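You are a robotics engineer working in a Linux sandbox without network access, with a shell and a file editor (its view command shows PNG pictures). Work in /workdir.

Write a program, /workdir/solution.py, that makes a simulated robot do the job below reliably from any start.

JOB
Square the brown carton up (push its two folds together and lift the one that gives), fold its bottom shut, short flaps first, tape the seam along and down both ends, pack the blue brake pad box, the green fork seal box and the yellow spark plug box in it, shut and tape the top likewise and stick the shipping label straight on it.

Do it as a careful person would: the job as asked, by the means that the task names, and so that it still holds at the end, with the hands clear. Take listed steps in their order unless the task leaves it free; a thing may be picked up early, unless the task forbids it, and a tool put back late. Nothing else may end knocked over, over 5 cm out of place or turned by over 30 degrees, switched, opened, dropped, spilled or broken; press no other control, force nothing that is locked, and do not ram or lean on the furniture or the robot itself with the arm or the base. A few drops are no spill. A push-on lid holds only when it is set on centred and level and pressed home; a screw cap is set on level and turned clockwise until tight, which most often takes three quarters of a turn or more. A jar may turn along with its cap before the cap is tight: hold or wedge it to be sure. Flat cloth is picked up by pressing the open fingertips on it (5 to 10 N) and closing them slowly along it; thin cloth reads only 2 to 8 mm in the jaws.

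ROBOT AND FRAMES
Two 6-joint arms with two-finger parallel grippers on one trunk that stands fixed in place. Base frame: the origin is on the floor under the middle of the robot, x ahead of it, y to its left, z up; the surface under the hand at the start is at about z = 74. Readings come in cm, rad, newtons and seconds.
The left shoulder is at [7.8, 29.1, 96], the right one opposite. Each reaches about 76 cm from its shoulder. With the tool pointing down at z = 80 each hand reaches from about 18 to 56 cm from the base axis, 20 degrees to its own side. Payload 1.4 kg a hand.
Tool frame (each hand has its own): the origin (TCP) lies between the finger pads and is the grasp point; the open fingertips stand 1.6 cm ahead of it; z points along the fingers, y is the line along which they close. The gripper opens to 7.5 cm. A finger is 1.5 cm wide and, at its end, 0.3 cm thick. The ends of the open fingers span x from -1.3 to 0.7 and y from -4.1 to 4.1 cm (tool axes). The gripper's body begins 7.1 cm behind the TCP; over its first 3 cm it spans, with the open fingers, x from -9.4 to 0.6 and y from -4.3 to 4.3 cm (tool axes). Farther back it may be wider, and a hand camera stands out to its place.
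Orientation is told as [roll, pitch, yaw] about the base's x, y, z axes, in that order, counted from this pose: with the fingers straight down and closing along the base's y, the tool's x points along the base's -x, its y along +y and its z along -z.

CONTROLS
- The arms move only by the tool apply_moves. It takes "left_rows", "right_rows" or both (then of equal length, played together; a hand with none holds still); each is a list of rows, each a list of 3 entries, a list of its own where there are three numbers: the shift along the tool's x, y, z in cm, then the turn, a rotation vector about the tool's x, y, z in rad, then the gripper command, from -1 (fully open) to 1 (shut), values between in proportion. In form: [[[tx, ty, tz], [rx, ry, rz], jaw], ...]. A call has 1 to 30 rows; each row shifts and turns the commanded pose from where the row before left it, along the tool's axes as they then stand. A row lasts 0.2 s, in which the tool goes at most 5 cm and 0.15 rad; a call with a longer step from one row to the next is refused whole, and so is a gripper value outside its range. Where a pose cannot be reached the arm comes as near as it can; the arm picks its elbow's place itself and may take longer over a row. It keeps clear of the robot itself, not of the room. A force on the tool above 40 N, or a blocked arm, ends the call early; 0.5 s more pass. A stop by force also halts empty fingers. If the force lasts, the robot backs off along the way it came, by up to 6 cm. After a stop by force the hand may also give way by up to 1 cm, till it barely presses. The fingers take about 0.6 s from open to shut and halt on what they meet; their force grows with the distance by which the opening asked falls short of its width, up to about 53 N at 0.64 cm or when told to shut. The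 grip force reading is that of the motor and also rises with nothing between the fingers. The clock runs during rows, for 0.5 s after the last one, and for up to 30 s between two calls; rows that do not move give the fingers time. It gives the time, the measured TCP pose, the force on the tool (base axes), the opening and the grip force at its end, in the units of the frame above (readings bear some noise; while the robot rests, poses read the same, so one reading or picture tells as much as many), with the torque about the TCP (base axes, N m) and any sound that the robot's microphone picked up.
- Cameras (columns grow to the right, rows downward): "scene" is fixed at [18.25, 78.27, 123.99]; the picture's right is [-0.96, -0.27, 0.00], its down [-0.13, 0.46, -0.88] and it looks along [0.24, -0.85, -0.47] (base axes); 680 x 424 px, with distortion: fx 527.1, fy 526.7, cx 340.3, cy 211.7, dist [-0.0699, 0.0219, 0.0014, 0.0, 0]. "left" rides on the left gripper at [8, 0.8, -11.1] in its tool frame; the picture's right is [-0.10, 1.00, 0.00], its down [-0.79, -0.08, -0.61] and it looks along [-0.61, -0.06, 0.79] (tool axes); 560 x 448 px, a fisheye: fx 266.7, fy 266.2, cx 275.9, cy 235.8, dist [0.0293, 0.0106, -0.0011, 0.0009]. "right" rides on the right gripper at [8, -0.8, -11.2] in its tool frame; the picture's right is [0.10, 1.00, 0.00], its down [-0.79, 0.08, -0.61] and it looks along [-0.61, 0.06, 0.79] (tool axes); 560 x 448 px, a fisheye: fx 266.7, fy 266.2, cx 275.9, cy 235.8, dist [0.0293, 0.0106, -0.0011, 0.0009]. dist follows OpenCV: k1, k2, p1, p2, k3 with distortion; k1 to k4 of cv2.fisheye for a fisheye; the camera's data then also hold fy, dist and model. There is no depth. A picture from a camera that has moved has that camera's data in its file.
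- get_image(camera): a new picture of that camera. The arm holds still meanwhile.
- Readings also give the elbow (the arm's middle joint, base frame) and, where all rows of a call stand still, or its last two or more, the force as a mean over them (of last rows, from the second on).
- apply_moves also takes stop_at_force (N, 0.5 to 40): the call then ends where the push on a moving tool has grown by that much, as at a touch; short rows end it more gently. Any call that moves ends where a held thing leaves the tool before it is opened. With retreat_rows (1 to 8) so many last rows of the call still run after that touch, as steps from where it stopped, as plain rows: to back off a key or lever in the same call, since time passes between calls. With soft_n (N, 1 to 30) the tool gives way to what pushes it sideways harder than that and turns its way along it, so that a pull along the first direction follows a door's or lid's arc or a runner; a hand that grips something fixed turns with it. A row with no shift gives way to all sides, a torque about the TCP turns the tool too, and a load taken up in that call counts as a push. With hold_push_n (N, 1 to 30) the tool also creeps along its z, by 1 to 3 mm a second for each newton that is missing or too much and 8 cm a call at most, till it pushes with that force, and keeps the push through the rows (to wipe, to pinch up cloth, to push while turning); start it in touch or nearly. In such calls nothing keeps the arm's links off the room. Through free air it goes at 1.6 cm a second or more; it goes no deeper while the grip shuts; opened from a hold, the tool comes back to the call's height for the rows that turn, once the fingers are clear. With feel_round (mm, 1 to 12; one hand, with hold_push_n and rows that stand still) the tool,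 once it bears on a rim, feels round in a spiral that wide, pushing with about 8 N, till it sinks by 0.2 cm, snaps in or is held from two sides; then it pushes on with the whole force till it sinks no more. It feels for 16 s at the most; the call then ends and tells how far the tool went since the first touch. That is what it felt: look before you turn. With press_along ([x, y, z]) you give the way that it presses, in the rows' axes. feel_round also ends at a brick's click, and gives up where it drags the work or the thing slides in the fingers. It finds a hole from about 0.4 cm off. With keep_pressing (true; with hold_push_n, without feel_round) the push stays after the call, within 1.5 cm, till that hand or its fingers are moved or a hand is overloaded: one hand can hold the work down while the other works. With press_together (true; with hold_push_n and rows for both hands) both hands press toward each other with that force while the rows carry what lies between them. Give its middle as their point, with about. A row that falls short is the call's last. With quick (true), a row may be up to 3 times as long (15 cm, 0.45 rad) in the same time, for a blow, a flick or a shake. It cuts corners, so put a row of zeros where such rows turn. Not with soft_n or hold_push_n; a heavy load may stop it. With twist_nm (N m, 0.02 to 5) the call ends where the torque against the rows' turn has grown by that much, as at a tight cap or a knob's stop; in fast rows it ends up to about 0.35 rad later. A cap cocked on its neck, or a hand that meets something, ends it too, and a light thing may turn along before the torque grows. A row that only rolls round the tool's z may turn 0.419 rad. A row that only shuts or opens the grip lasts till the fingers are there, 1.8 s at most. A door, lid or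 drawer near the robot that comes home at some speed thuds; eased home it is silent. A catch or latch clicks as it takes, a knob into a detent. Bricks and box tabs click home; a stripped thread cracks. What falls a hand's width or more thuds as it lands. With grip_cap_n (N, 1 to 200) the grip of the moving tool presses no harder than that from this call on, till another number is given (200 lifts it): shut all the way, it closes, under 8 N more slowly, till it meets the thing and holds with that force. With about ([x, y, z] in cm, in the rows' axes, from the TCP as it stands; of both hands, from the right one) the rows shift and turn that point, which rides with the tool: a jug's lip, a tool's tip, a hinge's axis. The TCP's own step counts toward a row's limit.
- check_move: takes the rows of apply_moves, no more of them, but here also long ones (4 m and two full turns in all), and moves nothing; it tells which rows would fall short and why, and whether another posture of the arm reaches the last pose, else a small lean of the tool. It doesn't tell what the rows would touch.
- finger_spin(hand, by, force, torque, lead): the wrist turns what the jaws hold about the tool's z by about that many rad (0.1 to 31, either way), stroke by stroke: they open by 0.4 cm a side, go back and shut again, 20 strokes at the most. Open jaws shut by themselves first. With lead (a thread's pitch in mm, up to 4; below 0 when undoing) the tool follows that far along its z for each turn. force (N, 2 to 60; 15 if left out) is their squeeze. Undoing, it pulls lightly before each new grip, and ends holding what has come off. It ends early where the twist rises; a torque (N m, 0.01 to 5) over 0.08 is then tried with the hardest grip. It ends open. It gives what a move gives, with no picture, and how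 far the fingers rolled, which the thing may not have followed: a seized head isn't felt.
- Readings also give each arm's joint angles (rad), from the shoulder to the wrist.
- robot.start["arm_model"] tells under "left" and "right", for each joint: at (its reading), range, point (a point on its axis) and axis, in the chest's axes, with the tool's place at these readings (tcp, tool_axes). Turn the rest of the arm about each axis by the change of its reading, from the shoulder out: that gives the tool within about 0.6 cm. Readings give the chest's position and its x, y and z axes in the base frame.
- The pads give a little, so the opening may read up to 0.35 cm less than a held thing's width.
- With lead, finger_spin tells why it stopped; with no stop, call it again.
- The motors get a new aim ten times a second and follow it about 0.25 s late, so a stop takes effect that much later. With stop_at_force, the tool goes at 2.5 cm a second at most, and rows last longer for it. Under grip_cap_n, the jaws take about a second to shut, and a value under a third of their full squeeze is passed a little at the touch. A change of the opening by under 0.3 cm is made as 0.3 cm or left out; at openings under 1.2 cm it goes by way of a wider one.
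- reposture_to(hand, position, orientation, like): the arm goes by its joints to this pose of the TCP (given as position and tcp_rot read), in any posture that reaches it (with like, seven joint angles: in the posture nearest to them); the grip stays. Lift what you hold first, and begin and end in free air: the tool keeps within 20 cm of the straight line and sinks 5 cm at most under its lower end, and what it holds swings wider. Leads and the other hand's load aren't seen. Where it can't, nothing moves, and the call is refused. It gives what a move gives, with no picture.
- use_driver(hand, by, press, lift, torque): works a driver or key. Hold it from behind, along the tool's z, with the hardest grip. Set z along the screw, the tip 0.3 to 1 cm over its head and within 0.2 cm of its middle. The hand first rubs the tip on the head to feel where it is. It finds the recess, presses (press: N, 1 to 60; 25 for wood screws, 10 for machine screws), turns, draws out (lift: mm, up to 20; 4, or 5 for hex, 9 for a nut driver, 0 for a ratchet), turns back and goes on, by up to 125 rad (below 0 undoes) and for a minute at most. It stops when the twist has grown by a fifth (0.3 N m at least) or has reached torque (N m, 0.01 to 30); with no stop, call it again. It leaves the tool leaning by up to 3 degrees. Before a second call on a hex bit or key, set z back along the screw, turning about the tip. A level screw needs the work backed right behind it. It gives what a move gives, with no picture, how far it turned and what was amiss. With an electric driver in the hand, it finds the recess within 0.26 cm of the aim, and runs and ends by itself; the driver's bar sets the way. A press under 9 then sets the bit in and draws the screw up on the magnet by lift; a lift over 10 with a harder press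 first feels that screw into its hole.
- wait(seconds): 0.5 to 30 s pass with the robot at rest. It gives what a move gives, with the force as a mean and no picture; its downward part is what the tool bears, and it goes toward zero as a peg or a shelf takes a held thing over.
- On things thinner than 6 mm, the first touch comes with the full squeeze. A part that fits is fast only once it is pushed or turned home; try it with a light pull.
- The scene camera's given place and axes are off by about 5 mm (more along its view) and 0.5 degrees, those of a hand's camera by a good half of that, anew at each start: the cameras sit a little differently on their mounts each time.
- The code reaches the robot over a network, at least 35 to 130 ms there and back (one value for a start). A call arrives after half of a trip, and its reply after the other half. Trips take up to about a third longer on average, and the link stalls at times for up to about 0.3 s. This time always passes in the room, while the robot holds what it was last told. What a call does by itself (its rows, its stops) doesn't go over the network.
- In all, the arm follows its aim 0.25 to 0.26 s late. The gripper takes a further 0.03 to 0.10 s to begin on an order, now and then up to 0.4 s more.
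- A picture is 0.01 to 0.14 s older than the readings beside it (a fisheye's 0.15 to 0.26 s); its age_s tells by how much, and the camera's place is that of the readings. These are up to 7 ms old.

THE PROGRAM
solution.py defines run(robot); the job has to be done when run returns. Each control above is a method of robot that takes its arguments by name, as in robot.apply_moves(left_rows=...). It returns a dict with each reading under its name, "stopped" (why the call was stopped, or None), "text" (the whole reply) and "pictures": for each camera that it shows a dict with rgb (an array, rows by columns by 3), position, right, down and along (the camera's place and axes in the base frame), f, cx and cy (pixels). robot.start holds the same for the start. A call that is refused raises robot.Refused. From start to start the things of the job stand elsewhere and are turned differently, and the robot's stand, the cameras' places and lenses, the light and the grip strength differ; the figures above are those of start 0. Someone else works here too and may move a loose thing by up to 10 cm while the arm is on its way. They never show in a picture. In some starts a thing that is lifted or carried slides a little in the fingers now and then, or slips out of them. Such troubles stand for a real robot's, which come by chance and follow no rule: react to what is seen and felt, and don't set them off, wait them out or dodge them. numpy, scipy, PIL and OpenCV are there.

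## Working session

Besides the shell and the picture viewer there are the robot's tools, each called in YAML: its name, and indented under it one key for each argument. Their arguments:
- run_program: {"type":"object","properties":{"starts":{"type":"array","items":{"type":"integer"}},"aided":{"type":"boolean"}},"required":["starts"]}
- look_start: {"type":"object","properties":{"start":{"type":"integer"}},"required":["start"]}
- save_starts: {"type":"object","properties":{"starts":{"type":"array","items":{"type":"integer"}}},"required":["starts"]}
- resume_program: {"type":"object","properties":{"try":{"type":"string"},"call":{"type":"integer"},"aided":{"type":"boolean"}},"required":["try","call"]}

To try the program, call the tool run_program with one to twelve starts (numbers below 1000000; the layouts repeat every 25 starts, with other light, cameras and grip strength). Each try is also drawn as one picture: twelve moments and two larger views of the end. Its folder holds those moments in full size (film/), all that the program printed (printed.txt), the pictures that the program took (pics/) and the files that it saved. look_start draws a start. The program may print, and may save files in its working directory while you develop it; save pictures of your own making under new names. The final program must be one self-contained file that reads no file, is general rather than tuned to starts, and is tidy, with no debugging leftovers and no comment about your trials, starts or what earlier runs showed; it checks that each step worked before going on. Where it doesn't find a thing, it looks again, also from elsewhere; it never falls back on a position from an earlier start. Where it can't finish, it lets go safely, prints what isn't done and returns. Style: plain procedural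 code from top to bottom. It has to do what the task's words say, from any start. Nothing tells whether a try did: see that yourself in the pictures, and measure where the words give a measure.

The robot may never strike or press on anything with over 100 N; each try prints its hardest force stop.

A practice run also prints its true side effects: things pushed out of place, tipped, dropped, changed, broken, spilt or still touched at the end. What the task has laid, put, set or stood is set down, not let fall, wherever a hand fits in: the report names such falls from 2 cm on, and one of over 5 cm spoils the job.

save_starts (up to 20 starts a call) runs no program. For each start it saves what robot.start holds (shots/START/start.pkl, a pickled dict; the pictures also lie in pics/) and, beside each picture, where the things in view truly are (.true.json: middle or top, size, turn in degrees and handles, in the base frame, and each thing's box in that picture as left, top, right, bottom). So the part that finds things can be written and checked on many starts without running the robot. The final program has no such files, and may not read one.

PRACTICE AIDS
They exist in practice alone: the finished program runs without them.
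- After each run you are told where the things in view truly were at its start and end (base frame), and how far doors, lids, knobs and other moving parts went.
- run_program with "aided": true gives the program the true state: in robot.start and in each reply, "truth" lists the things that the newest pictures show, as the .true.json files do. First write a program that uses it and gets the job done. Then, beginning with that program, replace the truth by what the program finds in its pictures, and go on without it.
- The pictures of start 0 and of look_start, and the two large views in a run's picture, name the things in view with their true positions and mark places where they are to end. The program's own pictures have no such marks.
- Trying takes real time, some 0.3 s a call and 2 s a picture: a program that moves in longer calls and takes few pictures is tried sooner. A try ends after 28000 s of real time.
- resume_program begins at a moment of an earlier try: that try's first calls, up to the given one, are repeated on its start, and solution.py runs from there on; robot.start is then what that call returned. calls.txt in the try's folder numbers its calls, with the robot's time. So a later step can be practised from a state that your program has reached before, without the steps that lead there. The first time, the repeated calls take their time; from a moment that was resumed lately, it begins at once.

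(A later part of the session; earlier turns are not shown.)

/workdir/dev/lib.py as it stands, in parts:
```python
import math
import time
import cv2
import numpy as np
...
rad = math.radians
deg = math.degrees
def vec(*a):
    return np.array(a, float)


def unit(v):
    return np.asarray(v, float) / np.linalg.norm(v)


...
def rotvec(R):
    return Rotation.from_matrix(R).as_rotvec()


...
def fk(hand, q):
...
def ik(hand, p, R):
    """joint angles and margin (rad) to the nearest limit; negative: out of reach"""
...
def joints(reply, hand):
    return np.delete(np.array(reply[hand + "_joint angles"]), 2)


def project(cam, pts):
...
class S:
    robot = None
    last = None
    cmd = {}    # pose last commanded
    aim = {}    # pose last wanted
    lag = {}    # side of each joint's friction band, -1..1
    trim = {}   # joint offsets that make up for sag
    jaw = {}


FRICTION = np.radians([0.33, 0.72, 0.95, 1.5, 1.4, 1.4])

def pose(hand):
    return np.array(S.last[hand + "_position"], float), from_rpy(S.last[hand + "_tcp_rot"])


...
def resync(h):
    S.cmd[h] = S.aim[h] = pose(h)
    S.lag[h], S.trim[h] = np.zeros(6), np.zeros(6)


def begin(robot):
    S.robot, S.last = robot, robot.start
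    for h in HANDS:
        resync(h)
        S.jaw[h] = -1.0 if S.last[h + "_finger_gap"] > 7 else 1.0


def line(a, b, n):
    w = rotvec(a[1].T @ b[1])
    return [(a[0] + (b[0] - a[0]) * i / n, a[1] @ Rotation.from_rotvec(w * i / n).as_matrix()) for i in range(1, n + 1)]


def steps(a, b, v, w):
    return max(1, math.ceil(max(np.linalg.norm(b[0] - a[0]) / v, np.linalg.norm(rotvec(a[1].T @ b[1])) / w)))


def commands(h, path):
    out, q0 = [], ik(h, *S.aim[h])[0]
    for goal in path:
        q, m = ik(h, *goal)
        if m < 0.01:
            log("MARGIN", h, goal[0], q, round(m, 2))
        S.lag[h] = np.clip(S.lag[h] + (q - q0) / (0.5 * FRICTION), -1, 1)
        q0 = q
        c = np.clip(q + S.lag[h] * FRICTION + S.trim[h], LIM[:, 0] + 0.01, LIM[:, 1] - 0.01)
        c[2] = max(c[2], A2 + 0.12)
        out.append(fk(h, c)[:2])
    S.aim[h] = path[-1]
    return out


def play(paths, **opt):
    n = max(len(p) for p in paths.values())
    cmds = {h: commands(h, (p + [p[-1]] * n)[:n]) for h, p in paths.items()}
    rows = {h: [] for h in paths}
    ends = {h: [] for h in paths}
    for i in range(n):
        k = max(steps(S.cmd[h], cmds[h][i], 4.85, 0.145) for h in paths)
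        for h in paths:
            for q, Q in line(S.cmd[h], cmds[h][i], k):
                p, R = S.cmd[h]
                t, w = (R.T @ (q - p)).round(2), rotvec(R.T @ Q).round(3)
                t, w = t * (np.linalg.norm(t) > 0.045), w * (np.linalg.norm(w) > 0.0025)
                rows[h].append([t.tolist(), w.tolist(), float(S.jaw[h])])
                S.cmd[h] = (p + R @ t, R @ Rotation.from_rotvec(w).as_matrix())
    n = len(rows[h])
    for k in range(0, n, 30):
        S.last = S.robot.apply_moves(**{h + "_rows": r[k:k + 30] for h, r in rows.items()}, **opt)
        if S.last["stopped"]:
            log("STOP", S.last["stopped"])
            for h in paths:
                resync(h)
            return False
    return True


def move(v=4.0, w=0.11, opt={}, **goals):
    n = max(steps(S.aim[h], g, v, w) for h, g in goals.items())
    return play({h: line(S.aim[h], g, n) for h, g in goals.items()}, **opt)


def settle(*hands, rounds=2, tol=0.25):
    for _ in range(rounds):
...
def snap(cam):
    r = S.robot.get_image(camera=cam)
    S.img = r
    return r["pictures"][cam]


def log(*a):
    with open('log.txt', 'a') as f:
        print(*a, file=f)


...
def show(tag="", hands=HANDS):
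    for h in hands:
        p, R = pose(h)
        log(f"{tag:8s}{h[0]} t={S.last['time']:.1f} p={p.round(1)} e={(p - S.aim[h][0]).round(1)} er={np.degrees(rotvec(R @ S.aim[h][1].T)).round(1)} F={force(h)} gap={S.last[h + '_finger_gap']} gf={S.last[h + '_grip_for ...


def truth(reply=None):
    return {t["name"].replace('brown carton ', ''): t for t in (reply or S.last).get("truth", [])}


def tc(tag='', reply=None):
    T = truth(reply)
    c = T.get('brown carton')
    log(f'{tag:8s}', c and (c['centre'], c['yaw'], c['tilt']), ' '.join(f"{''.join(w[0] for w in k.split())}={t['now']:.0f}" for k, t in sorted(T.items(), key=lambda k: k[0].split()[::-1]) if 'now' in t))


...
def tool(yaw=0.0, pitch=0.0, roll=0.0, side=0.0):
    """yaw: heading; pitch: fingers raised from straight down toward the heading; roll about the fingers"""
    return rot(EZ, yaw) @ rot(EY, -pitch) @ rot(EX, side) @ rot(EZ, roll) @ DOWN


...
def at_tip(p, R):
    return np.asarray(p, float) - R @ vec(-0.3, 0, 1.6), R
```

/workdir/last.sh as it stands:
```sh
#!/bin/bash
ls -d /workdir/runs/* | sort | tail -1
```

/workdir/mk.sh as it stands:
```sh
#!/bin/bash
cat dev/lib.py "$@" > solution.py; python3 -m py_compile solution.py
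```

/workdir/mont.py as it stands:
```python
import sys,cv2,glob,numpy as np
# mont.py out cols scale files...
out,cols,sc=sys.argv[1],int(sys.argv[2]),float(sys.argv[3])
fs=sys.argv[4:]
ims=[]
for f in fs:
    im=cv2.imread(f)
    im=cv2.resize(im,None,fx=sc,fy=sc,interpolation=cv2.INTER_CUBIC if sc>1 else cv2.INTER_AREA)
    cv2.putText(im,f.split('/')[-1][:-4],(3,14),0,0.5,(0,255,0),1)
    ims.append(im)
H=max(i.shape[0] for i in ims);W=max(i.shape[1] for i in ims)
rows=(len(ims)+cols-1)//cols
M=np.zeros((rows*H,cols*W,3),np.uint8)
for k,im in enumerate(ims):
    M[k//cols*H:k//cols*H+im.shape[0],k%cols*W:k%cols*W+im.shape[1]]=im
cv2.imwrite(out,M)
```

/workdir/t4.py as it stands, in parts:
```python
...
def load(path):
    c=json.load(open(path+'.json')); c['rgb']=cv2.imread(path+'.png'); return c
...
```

run_program:
  starts: [18]

```text
start 18: the program ran to its end; ended at 289 s after 76 calls; force stops 0; side effects: none; picture: runs/010_start18/film.png
truly, at the start (base frame, cm): brown carton middle [48.0, -7.0, 74.2], turned -90.0 degrees; blue brake pad box middle [40.9, 29.7, 75.8], turned 0.0 degrees; brown carton inside top [43.5, -7.0, 81.8], turned -90.0 degrees; green fork seal box middle [40.6, 14.8, 75.7], turned -1.0 degrees; yellow spark plug box middle [41.3, 22.2, 75.7], turned 1.0 degrees; shipping label middle [58.4, 14.0, 81.5], turned -103.0 degrees; brown carton front bottom flap middle [39.1, -7.0, 74.2], turned to 0.0 degrees (shut 90.0, open 0.0); brown carton left bottom flap middle [39.5, -3.5, 74.8], turned to 0.0 degrees (shut 90.0, open 0.0); orange spares tray middle [40.9, 22.2, 74.7], turned -90.0 degrees; brown carton back bottom flap middle [39.1, -22.0, 75.1], turned to 0.0 degrees (shut 90.0, open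 0.0); brown carton left wall middle [48.0, -3.5, 74.8], turned to 2.0 degrees (shut 90.0, open 0.0); brown carton right bottom flap middle [39.5, -25.5, 74.4], turned to -0.0 degrees (shut 90.0, open 0.0); brown carton back wall middle [48.0, -22.0, 75.1], turned to 178.0 degrees (shut 90.0, open 0.0); brown carton right wall middle [48.0, -25.5, 74.4], turned to 2.0 degrees (shut 90.0, open 0.0); brown carton left top flap middle [56.5, -3.5, 74.8], turned to 0.0 degrees (shut 90.0, open 0.0); brown carton front top flap middle [56.9, -7.0, 74.2], turned to 0.0 degrees (shut 90.0, open 0.0)
truly, at the end (base frame, cm): brown carton middle [48.0, -7.0, 74.2], turned -90.0 degrees; blue brake pad box middle [40.9, 29.7, 75.8], turned 0.0 degrees; brown carton inside top [43.5, -7.0, 81.8], turned -90.0 degrees; green fork seal box middle [40.6, 14.8, 75.7], turned -1.0 degrees; yellow spark plug box middle [41.3, 22.2, 75.7], turned 1.0 degrees; shipping label middle [58.4, 14.0, 81.5], turned -103.0 degrees; brown carton right wall middle [48.0, -25.5, 74.4], turned to 2.0 degrees (shut 90.0, open 0.0); brown carton right bottom flap middle [39.5, -25.5, 74.4], turned to -0.0 degrees (shut 90.0, open 0.0); brown carton back wall middle [48.0, -22.0, 75.1], turned to 178.0 degrees (shut 90.0, open 0.0); brown carton right top flap middle [56.5, -25.5, 74.4], turned to -0.0 degrees (shut 90.0, open 0.0); brown carton back bottom flap middle [39.1, -22.0, 75.1], turned to 0.0 degrees (shut 90.0, open 0.0); red tape gun middle [53.4, -50.0, 76.9], turned -16.0 degrees; brown carton back top flap middle [56.9, -22.0, 75.1], turned to 0.0 degrees (shut 90.0, open 0.0); orange spares tray middle [40.9, 22.2, 74.7], turned -90.0 degrees; brown carton front bottom flap middle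 [39.1, -7.0, 74.2], turned to 0.0 degrees (shut 90.0, open 0.0); brown carton front top flap middle [56.9, -7.0, 74.2], turned to 0.0 degrees (shut 90.0, open 0.0)
truly, parts that move: brown carton front bottom flap turns from 90 (shut) to 0 (open) degrees: 0 at the start, 0 to 0 on the way, 0 at the end; brown carton left bottom flap turns from 90 (shut) to 0 (open) degrees: 0 at the start, 0 to 0 on the way, 0 at the end; brown carton back bottom flap turns from 90 (shut) to 0 (open) degrees: 0 at the start, 0 to 0 on the way, 0 at the end; brown carton left wall turns from 90 (shut) to 0 (open) degrees: 2 at the start, 2 to 2 on the way, 2 at the end; brown carton right bottom flap turns from 90 (shut) to 0 (open) degrees: -0 at the start, -0 to -0 on the way, -0 at the end; brown carton back wall turns from 90 (shut) to 0 (open) degrees: 178 at the start, 178 to 178 on the way, 178 at the end; brown carton right wall turns from 90 (shut) to 0 (open) degrees: 2 at the start, 2 to 2 on the way, 2 at the end; brown carton left top flap turns from 90 (shut) to 0 (open) degrees: 0 at the start, 0 to 0 on the way, 0 at the end
```

```bash
cd /workdir; cat $(./last.sh)/log.txt
```

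```text
above   r cmd-meas [ 0.2  1.4 -1.4 -0.  -1.8 -1.4] lag [-1.   1.  -1.  -0.3 -1.  -1. ] trim [0. 0. 0. 0. 0. 0.] F [-3.8  0.5  0.9]
v0.3    r cmd-meas [ 0.3  1.3 -1.   0.5  0.4  0.9] lag [ 1.   1.  -1.   1.  -0.3  1. ] trim [0. 0. 0. 0. 0. 0.] F [-4.3  1.8 -0.2]
v0.3    r cmd-meas [ 0.3  1.3 -1.1  0.8  0.5  0.4] lag [ 1.   1.  -1.   1.  -0.3  1. ] trim [0. 0. 0. 0. 0. 0.] F [-3.8  1.  -1.3]
v0.3    r cmd-meas [ 0.3  1.2 -0.9  0.5  0.4  0.6] lag [ 1.   1.  -1.   1.  -0.3  1. ] trim [0. 0. 0. 0. 0. 0.] F [-6.1  0.3 -0.1]
v0.3    r cmd-meas [ 0.3  1.5 -1.5  1.2  0.5  0.6] lag [ 1.   1.  -1.   1.  -0.3  1. ] trim [0. 0. 0. 0. 0. 0.] F [-3.8  0.2 -0.1]
after   r cmd-meas [ 0.4  1.  -0.8  0.6  1.1  0.9] lag [ 1.   1.  -1.   1.  -0.3  1. ] trim [0. 0. 0. 0. 0. 0.] F [-4.6  1.   0.4]
after   r cmd-meas [ 0.4  1.2 -0.9  0.5  1.1  0.7] lag [ 1.   1.  -1.   1.  -0.3  1. ] trim [0. 0. 0. 0. 0. 0.] F [-3.8  1.3 -0.1]
after   r cmd-meas [ 0.3  1.1 -0.8  0.5  0.9  0.6] lag [ 1.   1.  -1.   1.  -0.3  1. ] trim [0. 0. 0. 0. 0. 0.] F [-4.9  0.6 -0.2]
STOP stopped in row 13 (right hand): the force on the tool changed by as much as was asked; the commanded pose now lies on the row's line, as far along as the tool got
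touch   r t=224.8 p=[ 47.8 -37.5  75.7] e=[0. 0. 0.] er=[0. 0. 0.] F=[-0.3  0.3  1.2] gap=0.0 gf=45.1
after   r cmd-meas [ 0.2  1.4 -1.6  1.3  0.4  0.5] lag [ 1.  1. -1.  1.  1.  1.] trim [0. 0. 0. 0. 0. 0.] F [-4.9  0.7 -0.7]
STOP stopped in row 14 (right hand): the force on the tool changed by as much as was asked; the commanded pose now lies on the row's line, as far along as the tool got
touch   r t=247.5 p=[ 47.5 -38.1  75.7] e=[0. 0. 0.] er=[0. 0. 0.] F=[-1.2  0.4  1.9] gap=0.0 gf=45.0
after   r cmd-meas [ 0.3  1.2 -1.1  0.8  0.3  0.7] lag [ 1.   1.  -1.   1.  -0.3  1. ] trim [0. 0. 0. 0. 0. 0.] F [-4.9  0.7 -0.5]
STOP stopped in row 16 (right hand): the force on the tool changed by as much as was asked; the commanded pose now lies on the row's line, as far along as the tool got
touch   r t=270.6 p=[ 47.7 -37.7  75.7] e=[0. 0. 0.] er=[0. 0. 0.] F=[-1.2 -0.5  2.7] gap=0.0 gf=44.9
after   r cmd-meas [ 0.2  1.2 -1.1  0.8  0.4  0.8] lag [ 1.  1. -1.  1.  1.  1.] trim [0. 0. 0. 0. 0. 0.] F [-5.1  1.3  0.1]
```

```bash
cd /workdir; python3 - <<'E'
s=open('dev/lib.py').read()
a=s.index('def play('); b=s.index('def move(')
s=s[:a]+'''def play(paths, **opt):
    n = max(len(p) for p in paths.values())
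    aims = {h: (p + [p[-1]] * n)[:n] for h, p in paths.items()}
    track = {h: [(S.cmd[h], S.aim[h])] for h in paths}
    cmds = {h: commands(h, aims[h]) for h in paths}
    rows = {h: [] for h in paths}
    for i in range(n):
        k = max(steps(S.cmd[h], cmds[h][i], 4.85, 0.145) for h in paths)
        for h in paths:
            for q, Q in line(S.cmd[h], cmds[h][i], k):
                p, R = S.cmd[h]
                t, w = (R.T @ (q - p)).round(2), rotvec(R.T @ Q).round(3)
                t, w = t * (np.linalg.norm(t) > 0.045), w * (np.linalg.norm(w) > 0.0025)
                rows[h].append([t.tolist(), w.tolist(), float(S.jaw[h])])
                S.cmd[h] = (p + R @ t, R @ Rotation.from_rotvec(w).as_matrix())
                track[h].append((S.cmd[h], aims[h][i]))
    n = len(rows[h])
    for k in range(0, n, 30):
        S.last = S.robot.apply_moves(**{h + "_rows": r[k:k + 30] for h, r in rows.items()}, **opt)
        if S.last["stopped"]:
            log("STOP", S.last["stopped"])
            found = re.search(r"row (\\d+)", S.last["stopped"])
            row = min(n, k + (int(found.group(1)) if found else 30))
            for h in paths:
                i = min(range(k, row + 1), key=lambda i: np.linalg.norm(track[h][i][0][0] - pose(h)[0]))
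                S.cmd[h], S.aim[h] = track[h][i]
            return False
    return True


'''+s[b:]
s=s.replace('import math\n','import math\nimport re\n')
open('dev/lib.py','w').write(s)
E
cat > dev/e1.py <<'E'

def run(robot):
    begin(robot)
    xc, yc = 48, -7
    S.jaw['left'] = S.jaw['right'] = 1
    RL = tool(0, 10, 0, -20); RR = tool(0, 10, 0, 25)
    move(left=at_tip((xc, yc+12, 82), RL), right=at_tip((xc, yc-27.5, 82), RR))
    move(v=1.5,left=at_tip((xc, yc+12, 76), RL), right=at_tip((xc, yc-27.5, 76), RR)); show('above')
    move(v=0.4, left=at_tip((xc, yc+12, 73.6), RL), right=at_tip((xc, yc-27.5, 74.5), RR)); show('down')
    for d in (2, 3.5, 5):
        move(v=0.5, right=at_tip((xc, yc-27.5+d, 74.5), RR)); show('in%.1f' % d); tc()
    snap('scene')
    a0 = 0
    for a1 in (10, 30, 60, 90):
        path = [at_tip((xc, yc-10-(12.5+a/90)*math.cos(rad(a))-0.4*math.sin(rad(a)), 74.5+(12.5+a/90)*math.sin(rad(a))), RR) for a in np.arange(a0+2.5, a1+.1, 2.5)]
        play({'right': path}); show('a%d' % a1); snap('scene'); tc('', S.img)
        a0 = a1
    move(v=1, right=at_tip((xc, yc-24, 88), RR)); snap('scene'); tc('rel', S.img)
    S.last = robot.wait(seconds=10); tc('10s')
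E
./mk.sh dev/e1.py
```

```text
(no output)
```

run_program:
  starts: [18]
  aided: true

```text
start 18: the program ran to its end; ended at 34 s after 18 calls; force stops 0; side effects: pc label feed is still touched; picture: runs/011_start18/film.png
truly, at the start (base frame, cm): brown carton middle [48.0, -7.0, 74.2], turned -90.0 degrees; blue brake pad box middle [40.9, 29.7, 75.8], turned 0.0 degrees; brown carton inside top [43.5, -7.0, 81.8], turned -90.0 degrees; green fork seal box middle [40.6, 14.8, 75.7], turned -1.0 degrees; yellow spark plug box middle [41.3, 22.2, 75.7], turned 1.0 degrees; shipping label middle [58.4, 14.0, 81.5], turned -103.0 degrees; brown carton front bottom flap middle [39.1, -7.0, 74.2], turned to 0.0 degrees (shut 90.0, open 0.0); brown carton left bottom flap middle [39.5, -3.5, 74.8], turned to 0.0 degrees (shut 90.0, open 0.0); orange spares tray middle [40.9, 22.2, 74.7], turned -90.0 degrees; brown carton back bottom flap middle [39.1, -22.0, 75.1], turned to 0.0 degrees (shut 90.0, open 0.0); brown carton left wall middle [48.0, -3.5, 74.8], turned to 2.0 degrees (shut 90.0, open 0.0); brown carton right bottom flap middle [39.5, -25.5, 74.4], turned to -0.0 degrees (shut 90.0, open 0.0); brown carton back wall middle [48.0, -22.0, 75.1], turned to 178.0 degrees (shut 90.0, open 0.0); brown carton right wall middle [48.0, -25.5, 74.4], turned to 2.0 degrees (shut 90.0, open 0.0); brown carton left top flap middle [56.5, -3.5, 74.8], turned to 0.0 degrees (shut 90.0, open 0.0); brown carton front top flap middle [56.9, -7.0, 74.2], turned to 0.0 degrees (shut 90.0, open 0.0)
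truly, at the end (base frame, cm): brown carton middle [47.9, -5.5, 74.2], turned -91.0 degrees; blue brake pad box middle [40.9, 29.7, 75.8], turned 0.0 degrees; brown carton inside top [43.5, -5.5, 81.8], turned -91.0 degrees; green fork seal box middle [40.6, 14.8, 75.7], turned -1.0 degrees; yellow spark plug box middle [41.3, 22.2, 75.7], turned 1.0 degrees; shipping label middle [58.4, 14.0, 81.5], turned -103.0 degrees; brown carton left wall middle [48.0, -2.0, 74.8], turned to 2.0 degrees (shut 90.0, open 0.0); brown carton left bottom flap middle [39.5, -1.9, 74.8], turned to 0.1 degrees (shut 90.0, open 0.0); brown carton left top flap middle [56.4, -2.1, 74.8], turned to 0.1 degrees (shut 90.0, open 0.0); brown carton front bottom flap middle [39.0, -5.4, 74.2], turned to 0.2 degrees (shut 90.0, open 0.0); brown carton front top flap middle [56.8, -5.6, 74.2], turned to 0.0 degrees (shut 90.0, open 0.0); label feeder middle [60.9, 13.4, 77.7], turned -103.0 degrees; brown carton right wall middle [47.7, -24.0, 74.4], turned to 2.0 degrees (shut 90.0, open 0.0); orange spares tray middle [40.9, 22.2, 74.7], turned -90.0 degrees; brown carton back wall middle [47.8, -20.5, 75.1], turned to 178.0 degrees (shut 90.0, open 0.0); brown carton right bottom flap middle [39.2, -23.9, 74.4], turned to -0.1 degrees (shut 90.0, open 0.0)
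truly, parts that move: brown carton front bottom flap turns from 90 (shut) to 0 (open) degrees: 0 at the start, 0 to 0.2 on the way, 0.2 at the end; brown carton left bottom flap turns from 90 (shut) to 0 (open) degrees: 0 at the start, 0 to 0.1 on the way, 0.1 at the end; brown carton back bottom flap turns from 90 (shut) to 0 (open) degrees: 0 at the start, 0 to 0 on the way, 0 at the end; brown carton left wall turns from 90 (shut) to 0 (open) degrees: 2 at the start, 2 to 2 on the way, 2 at the end; brown carton right bottom flap turns from 90 (shut) to 0 (open) degrees: -0 at the start, -0.1 to -0 on the way, -0.1 at the end; brown carton back wall turns from 90 (shut) to 0 (open) degrees: 178 at the start, 178 to 178 on the way, 178 at the end; brown carton right wall turns from 90 (shut) to 0 (open) degrees: 2 at the start, 2 to 2 on the way, 2 at the end; brown carton left top flap turns from 90 (shut) to 0 (open) degrees: 0 at the start, 0 to 0.1 on the way, 0.1 at the end
```

```bash
cd /workdir; cat $(./last.sh)/log.txt;  python3 mont.py v/a.png 3 0.9 $(ls $(./last.sh)/pics/*.png | grep -v 000_)
```

```text
above   l t=3.8 p=[47.2  5.2 77.8] e=[-0.3 -0.4  0.3] er=[-0.8  0.4  0.3] F=[ 0.7 -0.2  1.2] gap=0.0 gf=44.9
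above   r t=3.8 p=[ 47.6 -35.6  77.6] e=[ 0.1 -0.4  0.2] er=[ 0.2 -0.8  0.2] F=[ 0.  -0.3  0.5] gap=0.0 gf=44.8
down    l t=5.8 p=[47.6  5.  76.3] e=[ 0.2 -0.5  1.2] er=[-1.2 -0.4  0.3] F=[-1.5  0.8  5.1] gap=0.0 gf=44.8
down    r t=5.8 p=[ 47.8 -35.6  76.3] e=[ 0.4 -0.4  0.4] er=[-0.  -1.5  0.3] F=[-0.4 -0.3  1.5] gap=0.0 gf=44.4
in2.0   l t=7.3 p=[47.6  5.  76.3] e=[ 0.2 -0.5  1.2] er=[-1.2 -0.4  0.3] F=[-2.9  0.1  6.1] gap=0.0 gf=44.6
in2.0   r t=7.3 p=[ 47.6 -33.5  75.7] e=[ 0.2 -0.4 -0.2] er=[ 0.4 -0.5 -0.7] F=[ 2.9 -4.1  2.3] gap=0.0 gf=45.3
         ([48.0, -7.0, 74.2], -90.0, 0) bbf=0 fbf=0 lbf=0 rbf=-0 btf=0 ltf=0 rtf=-0 bw=178 lw=2 rw=2
in3.5   l t=8.5 p=[47.6  5.  76.2] e=[ 0.2 -0.5  1.2] er=[-1.2 -0.5  0.3] F=[-2.8  1.7  7.5] gap=0.0 gf=44.9
in3.5   r t=8.5 p=[ 47.8 -32.4  75.7] e=[ 0.3 -0.7 -0.2] er=[-0.4 -0.7 -1.1] F=[ 3.3 -5.   0.5] gap=0.0 gf=44.3
         ([48.0, -5.9, 74.2], -90.0, 0) bbf=0 fbf=0 lbf=0 rbf=-0 ftf=0 ltf=0 rtf=-0 bw=178 lw=2 rw=2
in5.0   l t=9.8 p=[47.6  5.  76.2] e=[ 0.2 -0.5  1.2] er=[-1.2 -0.5  0.3] F=[-2.4  1.   7.5] gap=0.0 gf=44.7
in5.0   r t=9.8 p=[ 47.8 -32.2  75.7] e=[ 0.4 -2.  -0.2] er=[-2.4 -0.9 -1.8] F=[ 2.5 -6.9  1.9] gap=0.0 gf=44.8
         ([48.0, -5.8, 74.2], -89.0, 0) bbf=0 fbf=0 lbf=0 rbf=-0 ftf=0 ltf=0 rtf=-0 bw=178 lw=2 rw=2
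a10     l t=11.5 p=[47.6  5.  76.3] e=[ 0.2 -0.5  1.2] er=[-1.3 -0.5  0.3] F=[-1.8  2.3  8.4] gap=0.0 gf=44.6
a10     r t=11.5 p=[ 47.3 -31.9  77.4] e=[-0.2 -1.7 -0.7] er=[-2.8  0.6 -1.4] F=[-0.1 -5.1 -0.9] gap=0.0 gf=44.4
         ([47.8, -5.6, 74.6], -90.0, 2) bbf=0 fbf=0 lbf=0 rbf=-0 btf=0 ftf=0 ltf=0 bw=178 lw=2 rw=2
a30     l t=13.8 p=[47.6  5.  76.3] e=[ 0.2 -0.5  1.3] er=[-1.4 -0.4  0.3] F=[-2.7  2.4  9.1] gap=0.0 gf=44.9
a30     r t=13.8 p=[ 47.5 -31.3  81.7] e=[ 0.1 -2.3 -0.6] er=[-3.6  0.4 -1.8] F=[ 0.3 -6.4 -0.8] gap=0.0 gf=44.7
         ([47.9, -5.4, 75.9], -90.0, 9) bbf=0 fbf=0 lbf=0 rbf=-0 btf=0 ftf=0 ltf=0 bw=178 lw=2 rw=2
a60     l t=17.0 p=[47.6  5.2 76.3] e=[ 0.2 -0.3  1.3] er=[-1.6 -0.1  0.4] F=[-1.4  4.2  8.7] gap=0.0 gf=44.7
a60     r t=17.0 p=[ 48.1 -29.6  86.8] e=[ 0.7 -5.  -0.5] er=[-9.3 -1.4 -2.7] F=[ -0.6 -11.2   1.7] gap=0.0 gf=44.6
         ([48.1, -4.9, 77.4], -89.0, 17) bbf=0 fbf=0 lbf=0 rbf=-0 ftf=0 ltf=0 rtf=-0 bw=178 lw=2 rw=2
a90     l t=20.1 p=[47.6  5.7 76.3] e=[0.2 0.1 1.3] er=[-0.8 -0.7 -1.1] F=[-1.9  5.3 12.6] gap=0.0 gf=45.0
a90     r t=20.1 p=[ 50.5 -27.3  90. ] e=[ 3.1 -9.2  0.6] er=[-16.6  -6.8  -6.4] F=[  0.5 -19.8   5.8] gap=0.0 gf=44.2
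         ([48.9, -4.0, 78.4], -84.0, 23) bbf=0 fbf=0 lbf=0 rbf=-0 ftf=0 ltf=0 rtf=-0 bw=178 lw=2 rw=2
rel      ([47.9, -5.5, 74.2], -91.0, 0) fbf=0 lbf=0 rbf=-0 ftf=0 ltf=0 bw=178 lw=2 rw=2
10s      ([47.9, -5.5, 74.2], -91.0, 0) fbf=0 lbf=0 rbf=-0 ftf=0 ltf=0 bw=178 lw=2 rw=2
```

View /workdir/v/a.png

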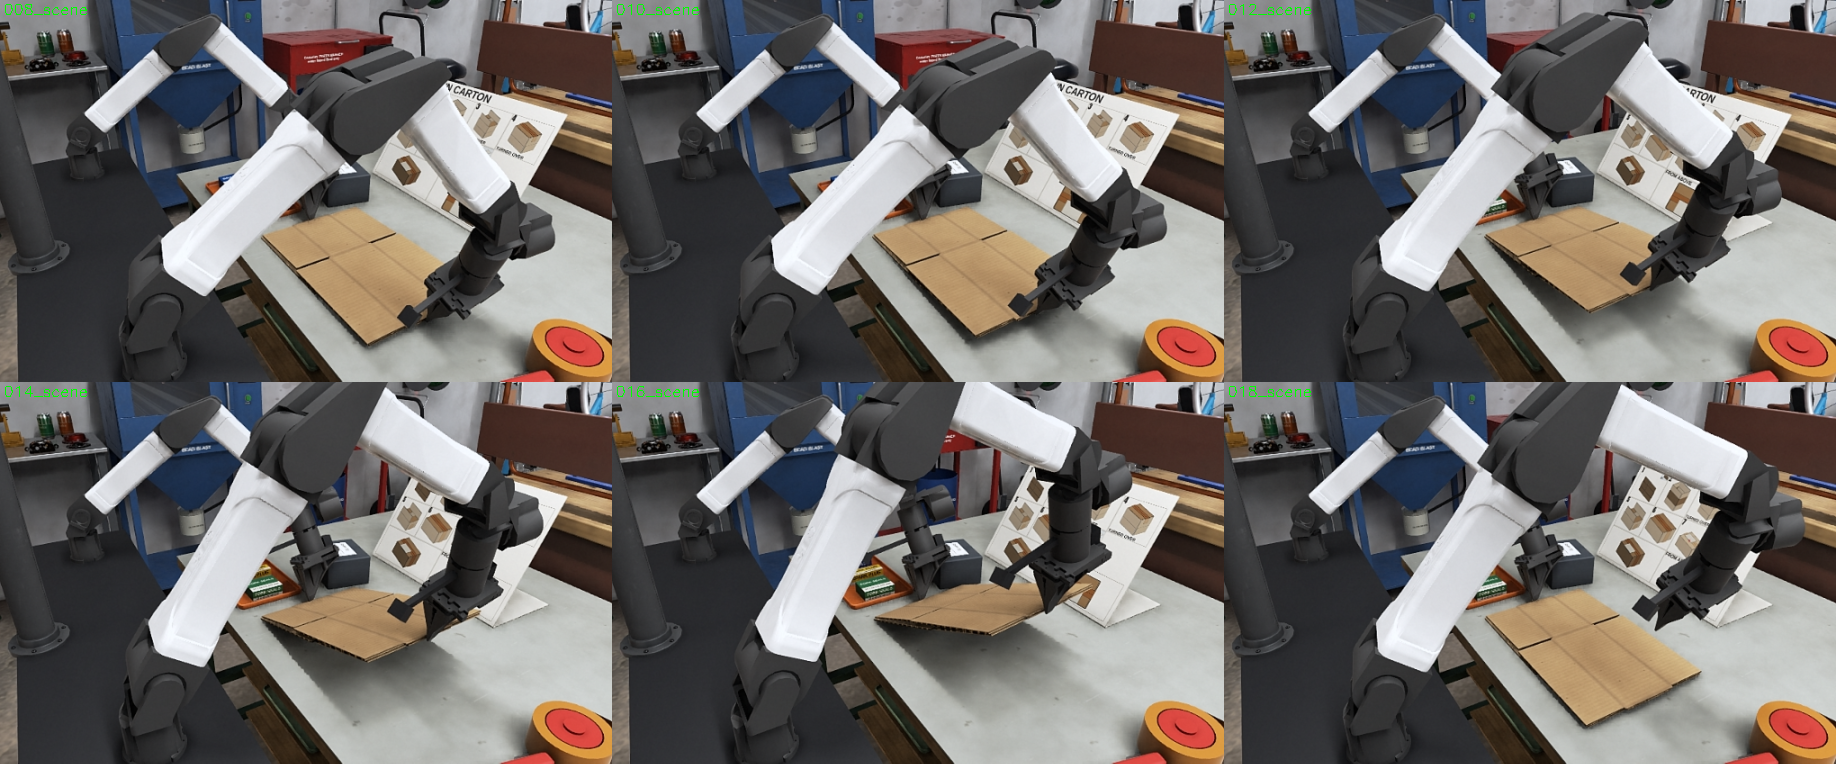

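```bash
cd /workdir; python3 - <<'E'
s=open('dev/lib.py').read()
s=s.replace('''    jaw = {}

''','''    jaw = {}
    push = {}   # (force, point in tool axes) that the hand is to exert

''',1)
s=s.replace('''def commands(h, path):
    out, q0 = [], ik(h, *S.aim[h])[0]
    for goal in path:
''','''STIFFNESS = vec(80, 80, 80, 10, 10, 10)
TIP = vec(-0.3, 0, 1.6)


def deflection(h, q, f, point):
    """how far the joints must be aimed past q for the hand to exert f at a point (tool axes)"""
    at = [p + R @ point for p, R, _ in [fk(h, q + d) for d in np.vstack([np.zeros(6), 1e-4 * np.eye(6)])]]
    return (np.array(at[1:]) - at[0]) @ f * 100 / STIFFNESS


def commands(h, path, push=None):
    out, q0 = [], ik(h, *S.aim[h])[0]
    f0 = S.push[h]
    S.push[h] = f1 = f0 if push is None else np.asarray(push, float)
    for i, goal in enumerate(path):
        f = f0 + (f1 - f0) * (i + 1) / len(path)
''')
s=s.replace("c = np.clip(q + S.lag[h] * FRICTION + S.trim[h],","c = q + S.lag[h] * FRICTION + S.trim[h] + (deflection(h, q, f, TIP) if f.any() else 0)\n        c = np.clip(c,")
s=s.replace("def play(paths, **opt):","def play(paths, push={}, **opt):").replace("commands(h, aims[h])","commands(h, aims[h], push.get(h))")
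s=s.replace("S.lag[h], S.trim[h] = np.zeros(6), np.zeros(6)","S.lag[h], S.trim[h], S.push[h] = np.zeros(6), np.zeros(6), np.zeros(3)")
s=s.replace('''def move(v=4.0, w=0.11, opt={}, **goals):
    n = max(steps(S.aim[h], g, v, w) for h, g in goals.items())
    return play({h: line(S.aim[h], g, n) for h, g in goals.items()}, **opt)''','''def move(v=4.0, w=0.11, opt={}, push={}, n=1, **goals):
    n = max(n, *(steps(S.aim[h], g, v, w) for h, g in goals.items()))
    return play({h: line(S.aim[h], g, n) for h, g in goals.items()}, push, **opt)''')
open('dev/lib.py','w').write(s)
E
cat > dev/e1.py <<'E'

def run(robot):
    import pickle
    begin(robot)
    xc, yc = 48, -7
    shots=[]
    c=np.array(robot.start['pictures']['scene']['position'])
    P=vec(42,-48,98)
    d=unit((P-c)*vec(1,1,0)); a=deg(math.atan2(d[1],d[0]))
    for roll,jaw in ((a-90,-1),(a,-1),(a,1)):
        S.jaw['right']=jaw
        move(right=(P,tool(roll,0))); settle('right'); 
        cam=snap('scene'); shots.append((cam,pose('right'),joints(S.last,'right')))
    pickle.dump(shots,open('hand.pkl','wb'))
    S.jaw['left'] = S.jaw['right'] = 1
    RL = tool(0, 30, 0, -10); RR = tool(0, 10, 0, 25)
    move(left=at_tip((xc, yc+12, 84), RL), right=at_tip((xc, yc-27.5, 84), RR))
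    move(v=1.5,left=at_tip((xc, yc+12, 76), RL), right=at_tip((xc, yc-27.5, 76), RR)); show('above')
    move(v=0.4, left=at_tip((xc, yc+12, 73.8), RL), right=at_tip((xc, yc-27.5, 74.4), RR)); show('down')
    move(v=0.5, right=at_tip((xc, yc-25, 74.4), RR)); show('in'); tc()
    for F in (8,14,20,24,28,32,35):
        move(n=5,left=S.aim['left'],right=S.aim['right'],push=dict(left=(0,-F,0),right=(0,F,0.1*F))); show('F%d'%F); tc()
        if truth()['left wall']['now']>10: break
    snap('scene')
E
./mk.sh dev/e1.py
```

```text
(no output)
```

run_program:
  starts: [18]
  aided: true

```text
start 18: the program ran to its end; ended at 32 s after 24 calls; force stops 0; side effects: none; picture: runs/012_start18/film.png
truly, at the start (base frame, cm): brown carton middle [48.0, -7.0, 74.2], turned -90.0 degrees; blue brake pad box middle [40.9, 29.7, 75.8], turned 0.0 degrees; brown carton inside top [43.5, -7.0, 81.8], turned -90.0 degrees; green fork seal box middle [40.6, 14.8, 75.7], turned -1.0 degrees; yellow spark plug box middle [41.3, 22.2, 75.7], turned 1.0 degrees; shipping label middle [58.4, 14.0, 81.5], turned -103.0 degrees; brown carton front bottom flap middle [39.1, -7.0, 74.2], turned to 0.0 degrees (shut 90.0, open 0.0); brown carton left bottom flap middle [39.5, -3.5, 74.8], turned to 0.0 degrees (shut 90.0, open 0.0); orange spares tray middle [40.9, 22.2, 74.7], turned -90.0 degrees; brown carton back bottom flap middle [39.1, -22.0, 75.1], turned to 0.0 degrees (shut 90.0, open 0.0); brown carton left wall middle [48.0, -3.5, 74.8], turned to 2.0 degrees (shut 90.0, open 0.0); brown carton right bottom flap middle [39.5, -25.5, 74.4], turned to -0.0 degrees (shut 90.0, open 0.0); brown carton back wall middle [48.0, -22.0, 75.1],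 turned to 178.0 degrees (shut 90.0, open 0.0); brown carton right wall middle [48.0, -25.5, 74.4], turned to 2.0 degrees (shut 90.0, open 0.0); brown carton left top flap middle [56.5, -3.5, 74.8], turned to 0.0 degrees (shut 90.0, open 0.0); brown carton front top flap middle [56.9, -7.0, 74.2], turned to 0.0 degrees (shut 90.0, open 0.0)
truly, at the end (base frame, cm): brown carton middle [48.6, -9.3, 74.2], turned -91.0 degrees; blue brake pad box middle [40.9, 29.7, 75.8], turned 0.0 degrees; brown carton inside top [44.1, -9.2, 81.8], turned -91.0 degrees; green fork seal box middle [40.6, 14.8, 75.7], turned -1.0 degrees; yellow spark plug box middle [41.3, 22.2, 75.7], turned 1.0 degrees; shipping label middle [58.4, 14.0, 81.5], turned -103.0 degrees; brown carton back bottom flap middle [39.3, -24.1, 75.1], turned to 0.0 degrees (shut 90.0, open 0.0); brown carton front bottom flap middle [39.7, -9.1, 74.2], turned to 0.0 degrees (shut 90.0, open 0.0); brown carton back wall middle [48.2, -24.3, 75.1], turned to 178.0 degrees (shut 90.0, open 0.0); brown carton left bottom flap middle [40.1, -5.6, 74.8], turned to 0.0 degrees (shut 90.0, open 0.0); brown carton right bottom flap middle [39.6, -27.6, 74.4], turned to 0.0 degrees (shut 90.0, open 0.0); brown carton left wall middle [48.6, -5.8, 74.8], turned to 2.0 degrees (shut 90.0, open 0.0); brown carton right wall middle [48.1, -27.8, 74.4], turned to 2.0 degrees (shut 90.0, open 0.0); brown carton left top flap middle [57.1, -6.0, 74.8], turned to 0.0 degrees (shut 90.0, open 0.0); brown carton back top flap middle [57.1, -24.5, 75.1], turned to 0.0 degrees (shut 90.0, open 0.0); brown carton right top flap middle [56.6, -28.0, 74.4], turned to 0.1 degrees (shut 90.0, open 0.0)
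truly, parts that move: brown carton front bottom flap turns from 90 (shut) to 0 (open) degrees: 0 at the start, 0 to 0 on the way, 0 at the end; brown carton left bottom flap turns from 90 (shut) to 0 (open) degrees: 0 at the start, 0 to 0 on the way, 0 at the end; brown carton back bottom flap turns from 90 (shut) to 0 (open) degrees: 0 at the start, 0 to 0 on the way, 0 at the end; brown carton left wall turns from 90 (shut) to 0 (open) degrees: 2 at the start, 2 to 2 on the way, 2 at the end; brown carton right bottom flap turns from 90 (shut) to 0 (open) degrees: -0 at the start, -0 to -0 on the way, 0 at the end; brown carton back wall turns from 90 (shut) to 0 (open) degrees: 178 at the start, 178 to 178 on the way, 178 at the end; brown carton right wall turns from 90 (shut) to 0 (open) degrees: 2 at the start, 2 to 2 on the way, 2 at the end; brown carton left top flap turns from 90 (shut) to 0 (open) degrees: 0 at the start, 0 to 0 on the way, 0 at the end
```

```bash
cd /workdir; cat $(./last.sh)/log.txt; cat > t6.py <<'E'
import sys; sys.path.insert(0,'dev')
from lib import *
import pickle,subprocess
r=subprocess.getoutput('./last.sh')
out=[]
for k,(cam,(p,R),q) in enumerate(pickle.load(open(r+'/hand.pkl','rb'))):
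    ax=R[:,0] if k==0 else R[:,1]
    A,Z=np.meshgrid(np.arange(-16,16,0.05),np.arange(-26,4,0.05))
    P=p+A[...,None]*ax+Z[...,None]*R[:,2]
    m=project(cam,P.reshape(-1,3)).reshape(*A.shape,2).astype(np.float32)
    im=cv2.remap(cam['rgb'][...,::-1].copy(),m[...,0],m[...,1],cv2.INTER_CUBIC)
    im=(255*(im/255.)**0.55).astype(np.uint8)
    for g in range(-16,17,2):
        cv2.line(im,((g+16)*20,0),((g+16)*20,600),(0,255,0) if g==0 else (0,140,140),1); cv2.putText(im,str(g),((g+16)*20,595),0,0.4,(255,0,0))
    for g in range(-26,5,2):
        cv2.line(im,(0,(g+26)*20),(640,(g+26)*20),(0,255,0) if g==0 else (0,140,140),1); cv2.putText(im,str(g),(0,(g+26)*20),0,0.4,(255,0,0))
    out.append(im)
cv2.imwrite('v/a.png',np.hstack(out))
E
python3 t6.py; cp $(ls $(./last.sh)/pics/*.png | tail -1) v/b.png
```

```text
MARGIN right [ 42. -48.  98.] [-0.52  0.72  0.83  1.58  1.57  0.55] -0.05
MARGIN right [ 42. -48.  98.] [-0.52  0.72  0.83  1.58  1.57  0.55] -0.05
MARGIN right [ 42. -48.  98.] [-0.52  0.72  0.83  1.58  1.57  0.55] -0.05
MARGIN right [ 42. -48.  98.] [-0.51  0.74  0.81  1.59  1.57  0.45] -0.06
MARGIN right [ 42. -48.  98.] [-0.5   0.75  0.79  1.6   1.57  0.36] -0.07
MARGIN right [ 42. -48.  98.] [-0.49  0.76  0.77  1.61  1.57  0.26] -0.07
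MARGIN right [ 42. -48.  98.] [-0.48  0.77  0.76  1.61  1.57  0.17] -0.08
MARGIN right [ 42. -48.  98.] [-0.47  0.77  0.75  1.62  1.57  0.07] -0.08
MARGIN right [ 42. -48.  98.] [-0.46  0.77  0.75  1.62  1.57 -0.02] -0.08
MARGIN right [ 42. -48.  98.] [-0.45  0.77  0.75  1.62  1.57 -0.12] -0.08
MARGIN right [ 42. -48.  98.] [-0.44  0.77  0.76  1.61  1.57 -0.21] -0.08
MARGIN right [ 42. -48.  98.] [-0.43  0.76  0.78  1.61  1.57 -0.3 ] -0.07
MARGIN right [ 42. -48.  98.] [-0.42  0.75  0.8   1.6   1.57 -0.4 ] -0.06
MARGIN right [ 42. -48.  98.] [-0.41  0.73  0.82  1.59  1.57 -0.49] -0.05
MARGIN right [ 42. -48.  98.] [-0.4   0.72  0.85  1.58  1.57 -0.59] -0.04
MARGIN right [ 42. -48.  98.] [-0.39  0.7   0.88  1.56  1.57 -0.69] -0.03
MARGIN right [ 42. -48.  98.] [-0.39  0.68  0.91  1.55  1.57 -0.78] -0.02
MARGIN right [ 42. -48.  98.] [-0.38  0.66  0.94  1.54  1.57 -0.88] -0.0
MARGIN right [ 42. -48.  98.] [-0.38  0.66  0.94  1.54  1.57 -0.88] -0.0
MARGIN right [ 42. -48.  98.] [-0.38  0.66  0.94  1.54  1.57 -0.88] -0.0
MARGIN right [ 42. -48.  98.] [-0.38  0.66  0.94  1.54  1.57 -0.88] -0.0
MARGIN right [ 42. -48.  98.] [-0.38  0.66  0.94  1.54  1.57 -0.88] -0.0
MARGIN right [ 42. -48.  98.] [-0.38  0.66  0.94  1.54  1.57 -0.88] -0.0
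above   l t=17.1 p=[46.8  5.5 77.3] e=[-0.1  0.2  0.1] er=[-0.  -0.4  1.2] F=[ 0.1 -0.1  2.1] gap=0.0 gf=44.6
above   r t=17.1 p=[ 43.8 -33.8  78.6] e=[-3.6  1.4  1.2] er=[ 3.   9.5 -0.7] F=[ 0.9 -0.7  1.2] gap=0.0 gf=45.3
down    l t=18.9 p=[47.1  5.2 75.7] e=[ 0.2 -0.1  0.7] er=[-0.3 -1.   1.2] F=[-1.6 -0.3  4.9] gap=0.0 gf=45.9
down    r t=18.9 p=[ 44.  -33.9  77. ] e=[-3.4  1.3  1.2] er=[ 2.9  8.9 -0.8] F=[ 0.1 -0.4  2.2] gap=0.0 gf=45.7
in      l t=20.5 p=[47.1  5.2 75.7] e=[ 0.2 -0.1  0.7] er=[-0.3 -1.   1.2] F=[-1.6  0.9  6.5] gap=0.0 gf=45.0
in      r t=20.5 p=[ 43.5 -31.7  76.4] e=[-4.   1.   0.6] er=[ 2.8 10.  -1.1] F=[ 2.9 -2.3  0.5] gap=0.0 gf=44.8
         ([48.7, -6.1, 74.6], -93.0, 2) bbf=0 fbf=0 lbf=0 rbf=0 ftf=0 ltf=0 rtf=0 bw=178 lw=2 rw=2
F8      l t=22.2 p=[46.8  0.8 76.8] e=[-0.1 -4.5  1.7] er=[-8.1 -2.7 -3.2] F=[-1.6  2.9  1.2] gap=0.0 gf=45.3
F8      r t=22.2 p=[ 43.3 -28.   77.4] e=[-4.2  4.7  1.7] er=[ 9.6 11.2 -0.2] F=[ 3.3 -0.8 -1.7] gap=0.0 gf=45.0
         ([48.6, -9.3, 74.2], -91.0, 0) bbf=0 fbf=0 lbf=0 rbf=0 btf=0 ltf=0 rtf=0 bw=178 lw=2 rw=2
F14     l t=23.8 p=[46.5 -2.8 78.3] e=[-0.4 -8.1  3.3] er=[-15.1  -3.9  -7.3] F=[-2.3  1.1  1.2] gap=0.0 gf=45.1
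F14     r t=23.8 p=[ 42.7 -25.2  78.7] e=[-4.8  7.5  3. ] er=[15.7 13.5  0.1] F=[ 2.9 -1.4 -0.9] gap=0.0 gf=44.9
         ([48.6, -9.3, 74.2], -91.0, 0) bbf=0 fbf=0 lbf=0 rbf=0 ftf=0 ltf=0 rtf=0 bw=178 lw=2 rw=2
F20     l t=25.4 p=[45.9 -6.4 80.2] e=[ -1.1 -11.7   5.2] er=[-22.2  -4.7 -11.8] F=[-1.3  1.   0.5] gap=0.0 gf=45.4
F20     r t=25.4 p=[ 42.1 -22.6  80. ] e=[-5.4 10.1  4.3] er=[21.9 15.7 -0. ] F=[ 2.4 -1.  -1.8] gap=0.0 gf=45.0
         ([48.6, -9.3, 74.2], -91.0, 0) bbf=0 fbf=0 lbf=0 rbf=0 btf=0 ftf=0 ltf=0 bw=178 lw=2 rw=2
F24     l t=27.2 p=[45.3 -8.7 81.6] e=[ -1.7 -14.    6.6] er=[-26.6  -5.3 -15.1] F=[-0.4  2.   0.5] gap=0.0 gf=45.3
F24     r t=27.2 p=[ 41.7 -21.   81. ] e=[-5.7 11.7  5.3] er=[25.8 17.4 -0.1] F=[ 3.3 -0.9 -1. ] gap=0.0 gf=44.9
         ([48.6, -9.3, 74.2], -91.0, 0) bbf=0 fbf=0 lbf=0 rbf=0 btf=0 ftf=0 ltf=0 bw=178 lw=2 rw=2
F28     l t=28.9 p=[ 44.5 -10.8  83.1] e=[ -2.4 -16.1   8.1] er=[-31.   -5.7 -18.8] F=[-1.   1.7 -1.1] gap=0.0 gf=45.0
F28     r t=28.9 p=[ 41.2 -19.4  82.1] e=[-6.2 13.3  6.3] er=[29.7 19.3 -0.2] F=[ 2.  -0.6 -1.6] gap=0.0 gf=44.8
         ([48.6, -9.3, 74.2], -91.0, 0) bbf=0 fbf=0 lbf=0 rbf=0 btf=0 ftf=0 ltf=0 bw=178 lw=2 rw=2
F32     l t=30.5 p=[ 43.6 -12.8  84.7] e=[ -3.4 -18.1   9.7] er=[-35.2  -6.3 -22.2] F=[-1.   0.3 -0.8] gap=0.0 gf=45.6
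F32     r t=30.5 p=[ 40.8 -18.   83.2] e=[-6.7 14.7  7.4] er=[33.4 21.6 -0.6] F=[ 0.3 -1.1 -1.2] gap=0.0 gf=44.9
         ([48.6, -9.3, 74.2], -91.0, 0) bbf=0 fbf=0 lbf=0 rbf=0 btf=0 ftf=0 ltf=0 bw=178 lw=2 rw=2
F35     l t=32.1 p=[ 42.8 -14.2  85.9] e=[ -4.2 -19.5  10.9] er=[-38.3  -6.3 -25.1] F=[ 0.6  1.2 -0.5] gap=0.0 gf=45.1
F35     r t=32.1 p=[ 40.6 -17.   84. ] e=[-6.9 15.7  8.2] er=[36.2 22.8 -0.7] F=[ 1.  -0.7 -1. ] gap=0.0 gf=45.5
         ([48.6, -9.3, 74.2], -91.0, 0) bbf=0 fbf=0 lbf=0 rbf=0 btf=0 ftf=0 ltf=0 bw=178 lw=2 rw=2
```

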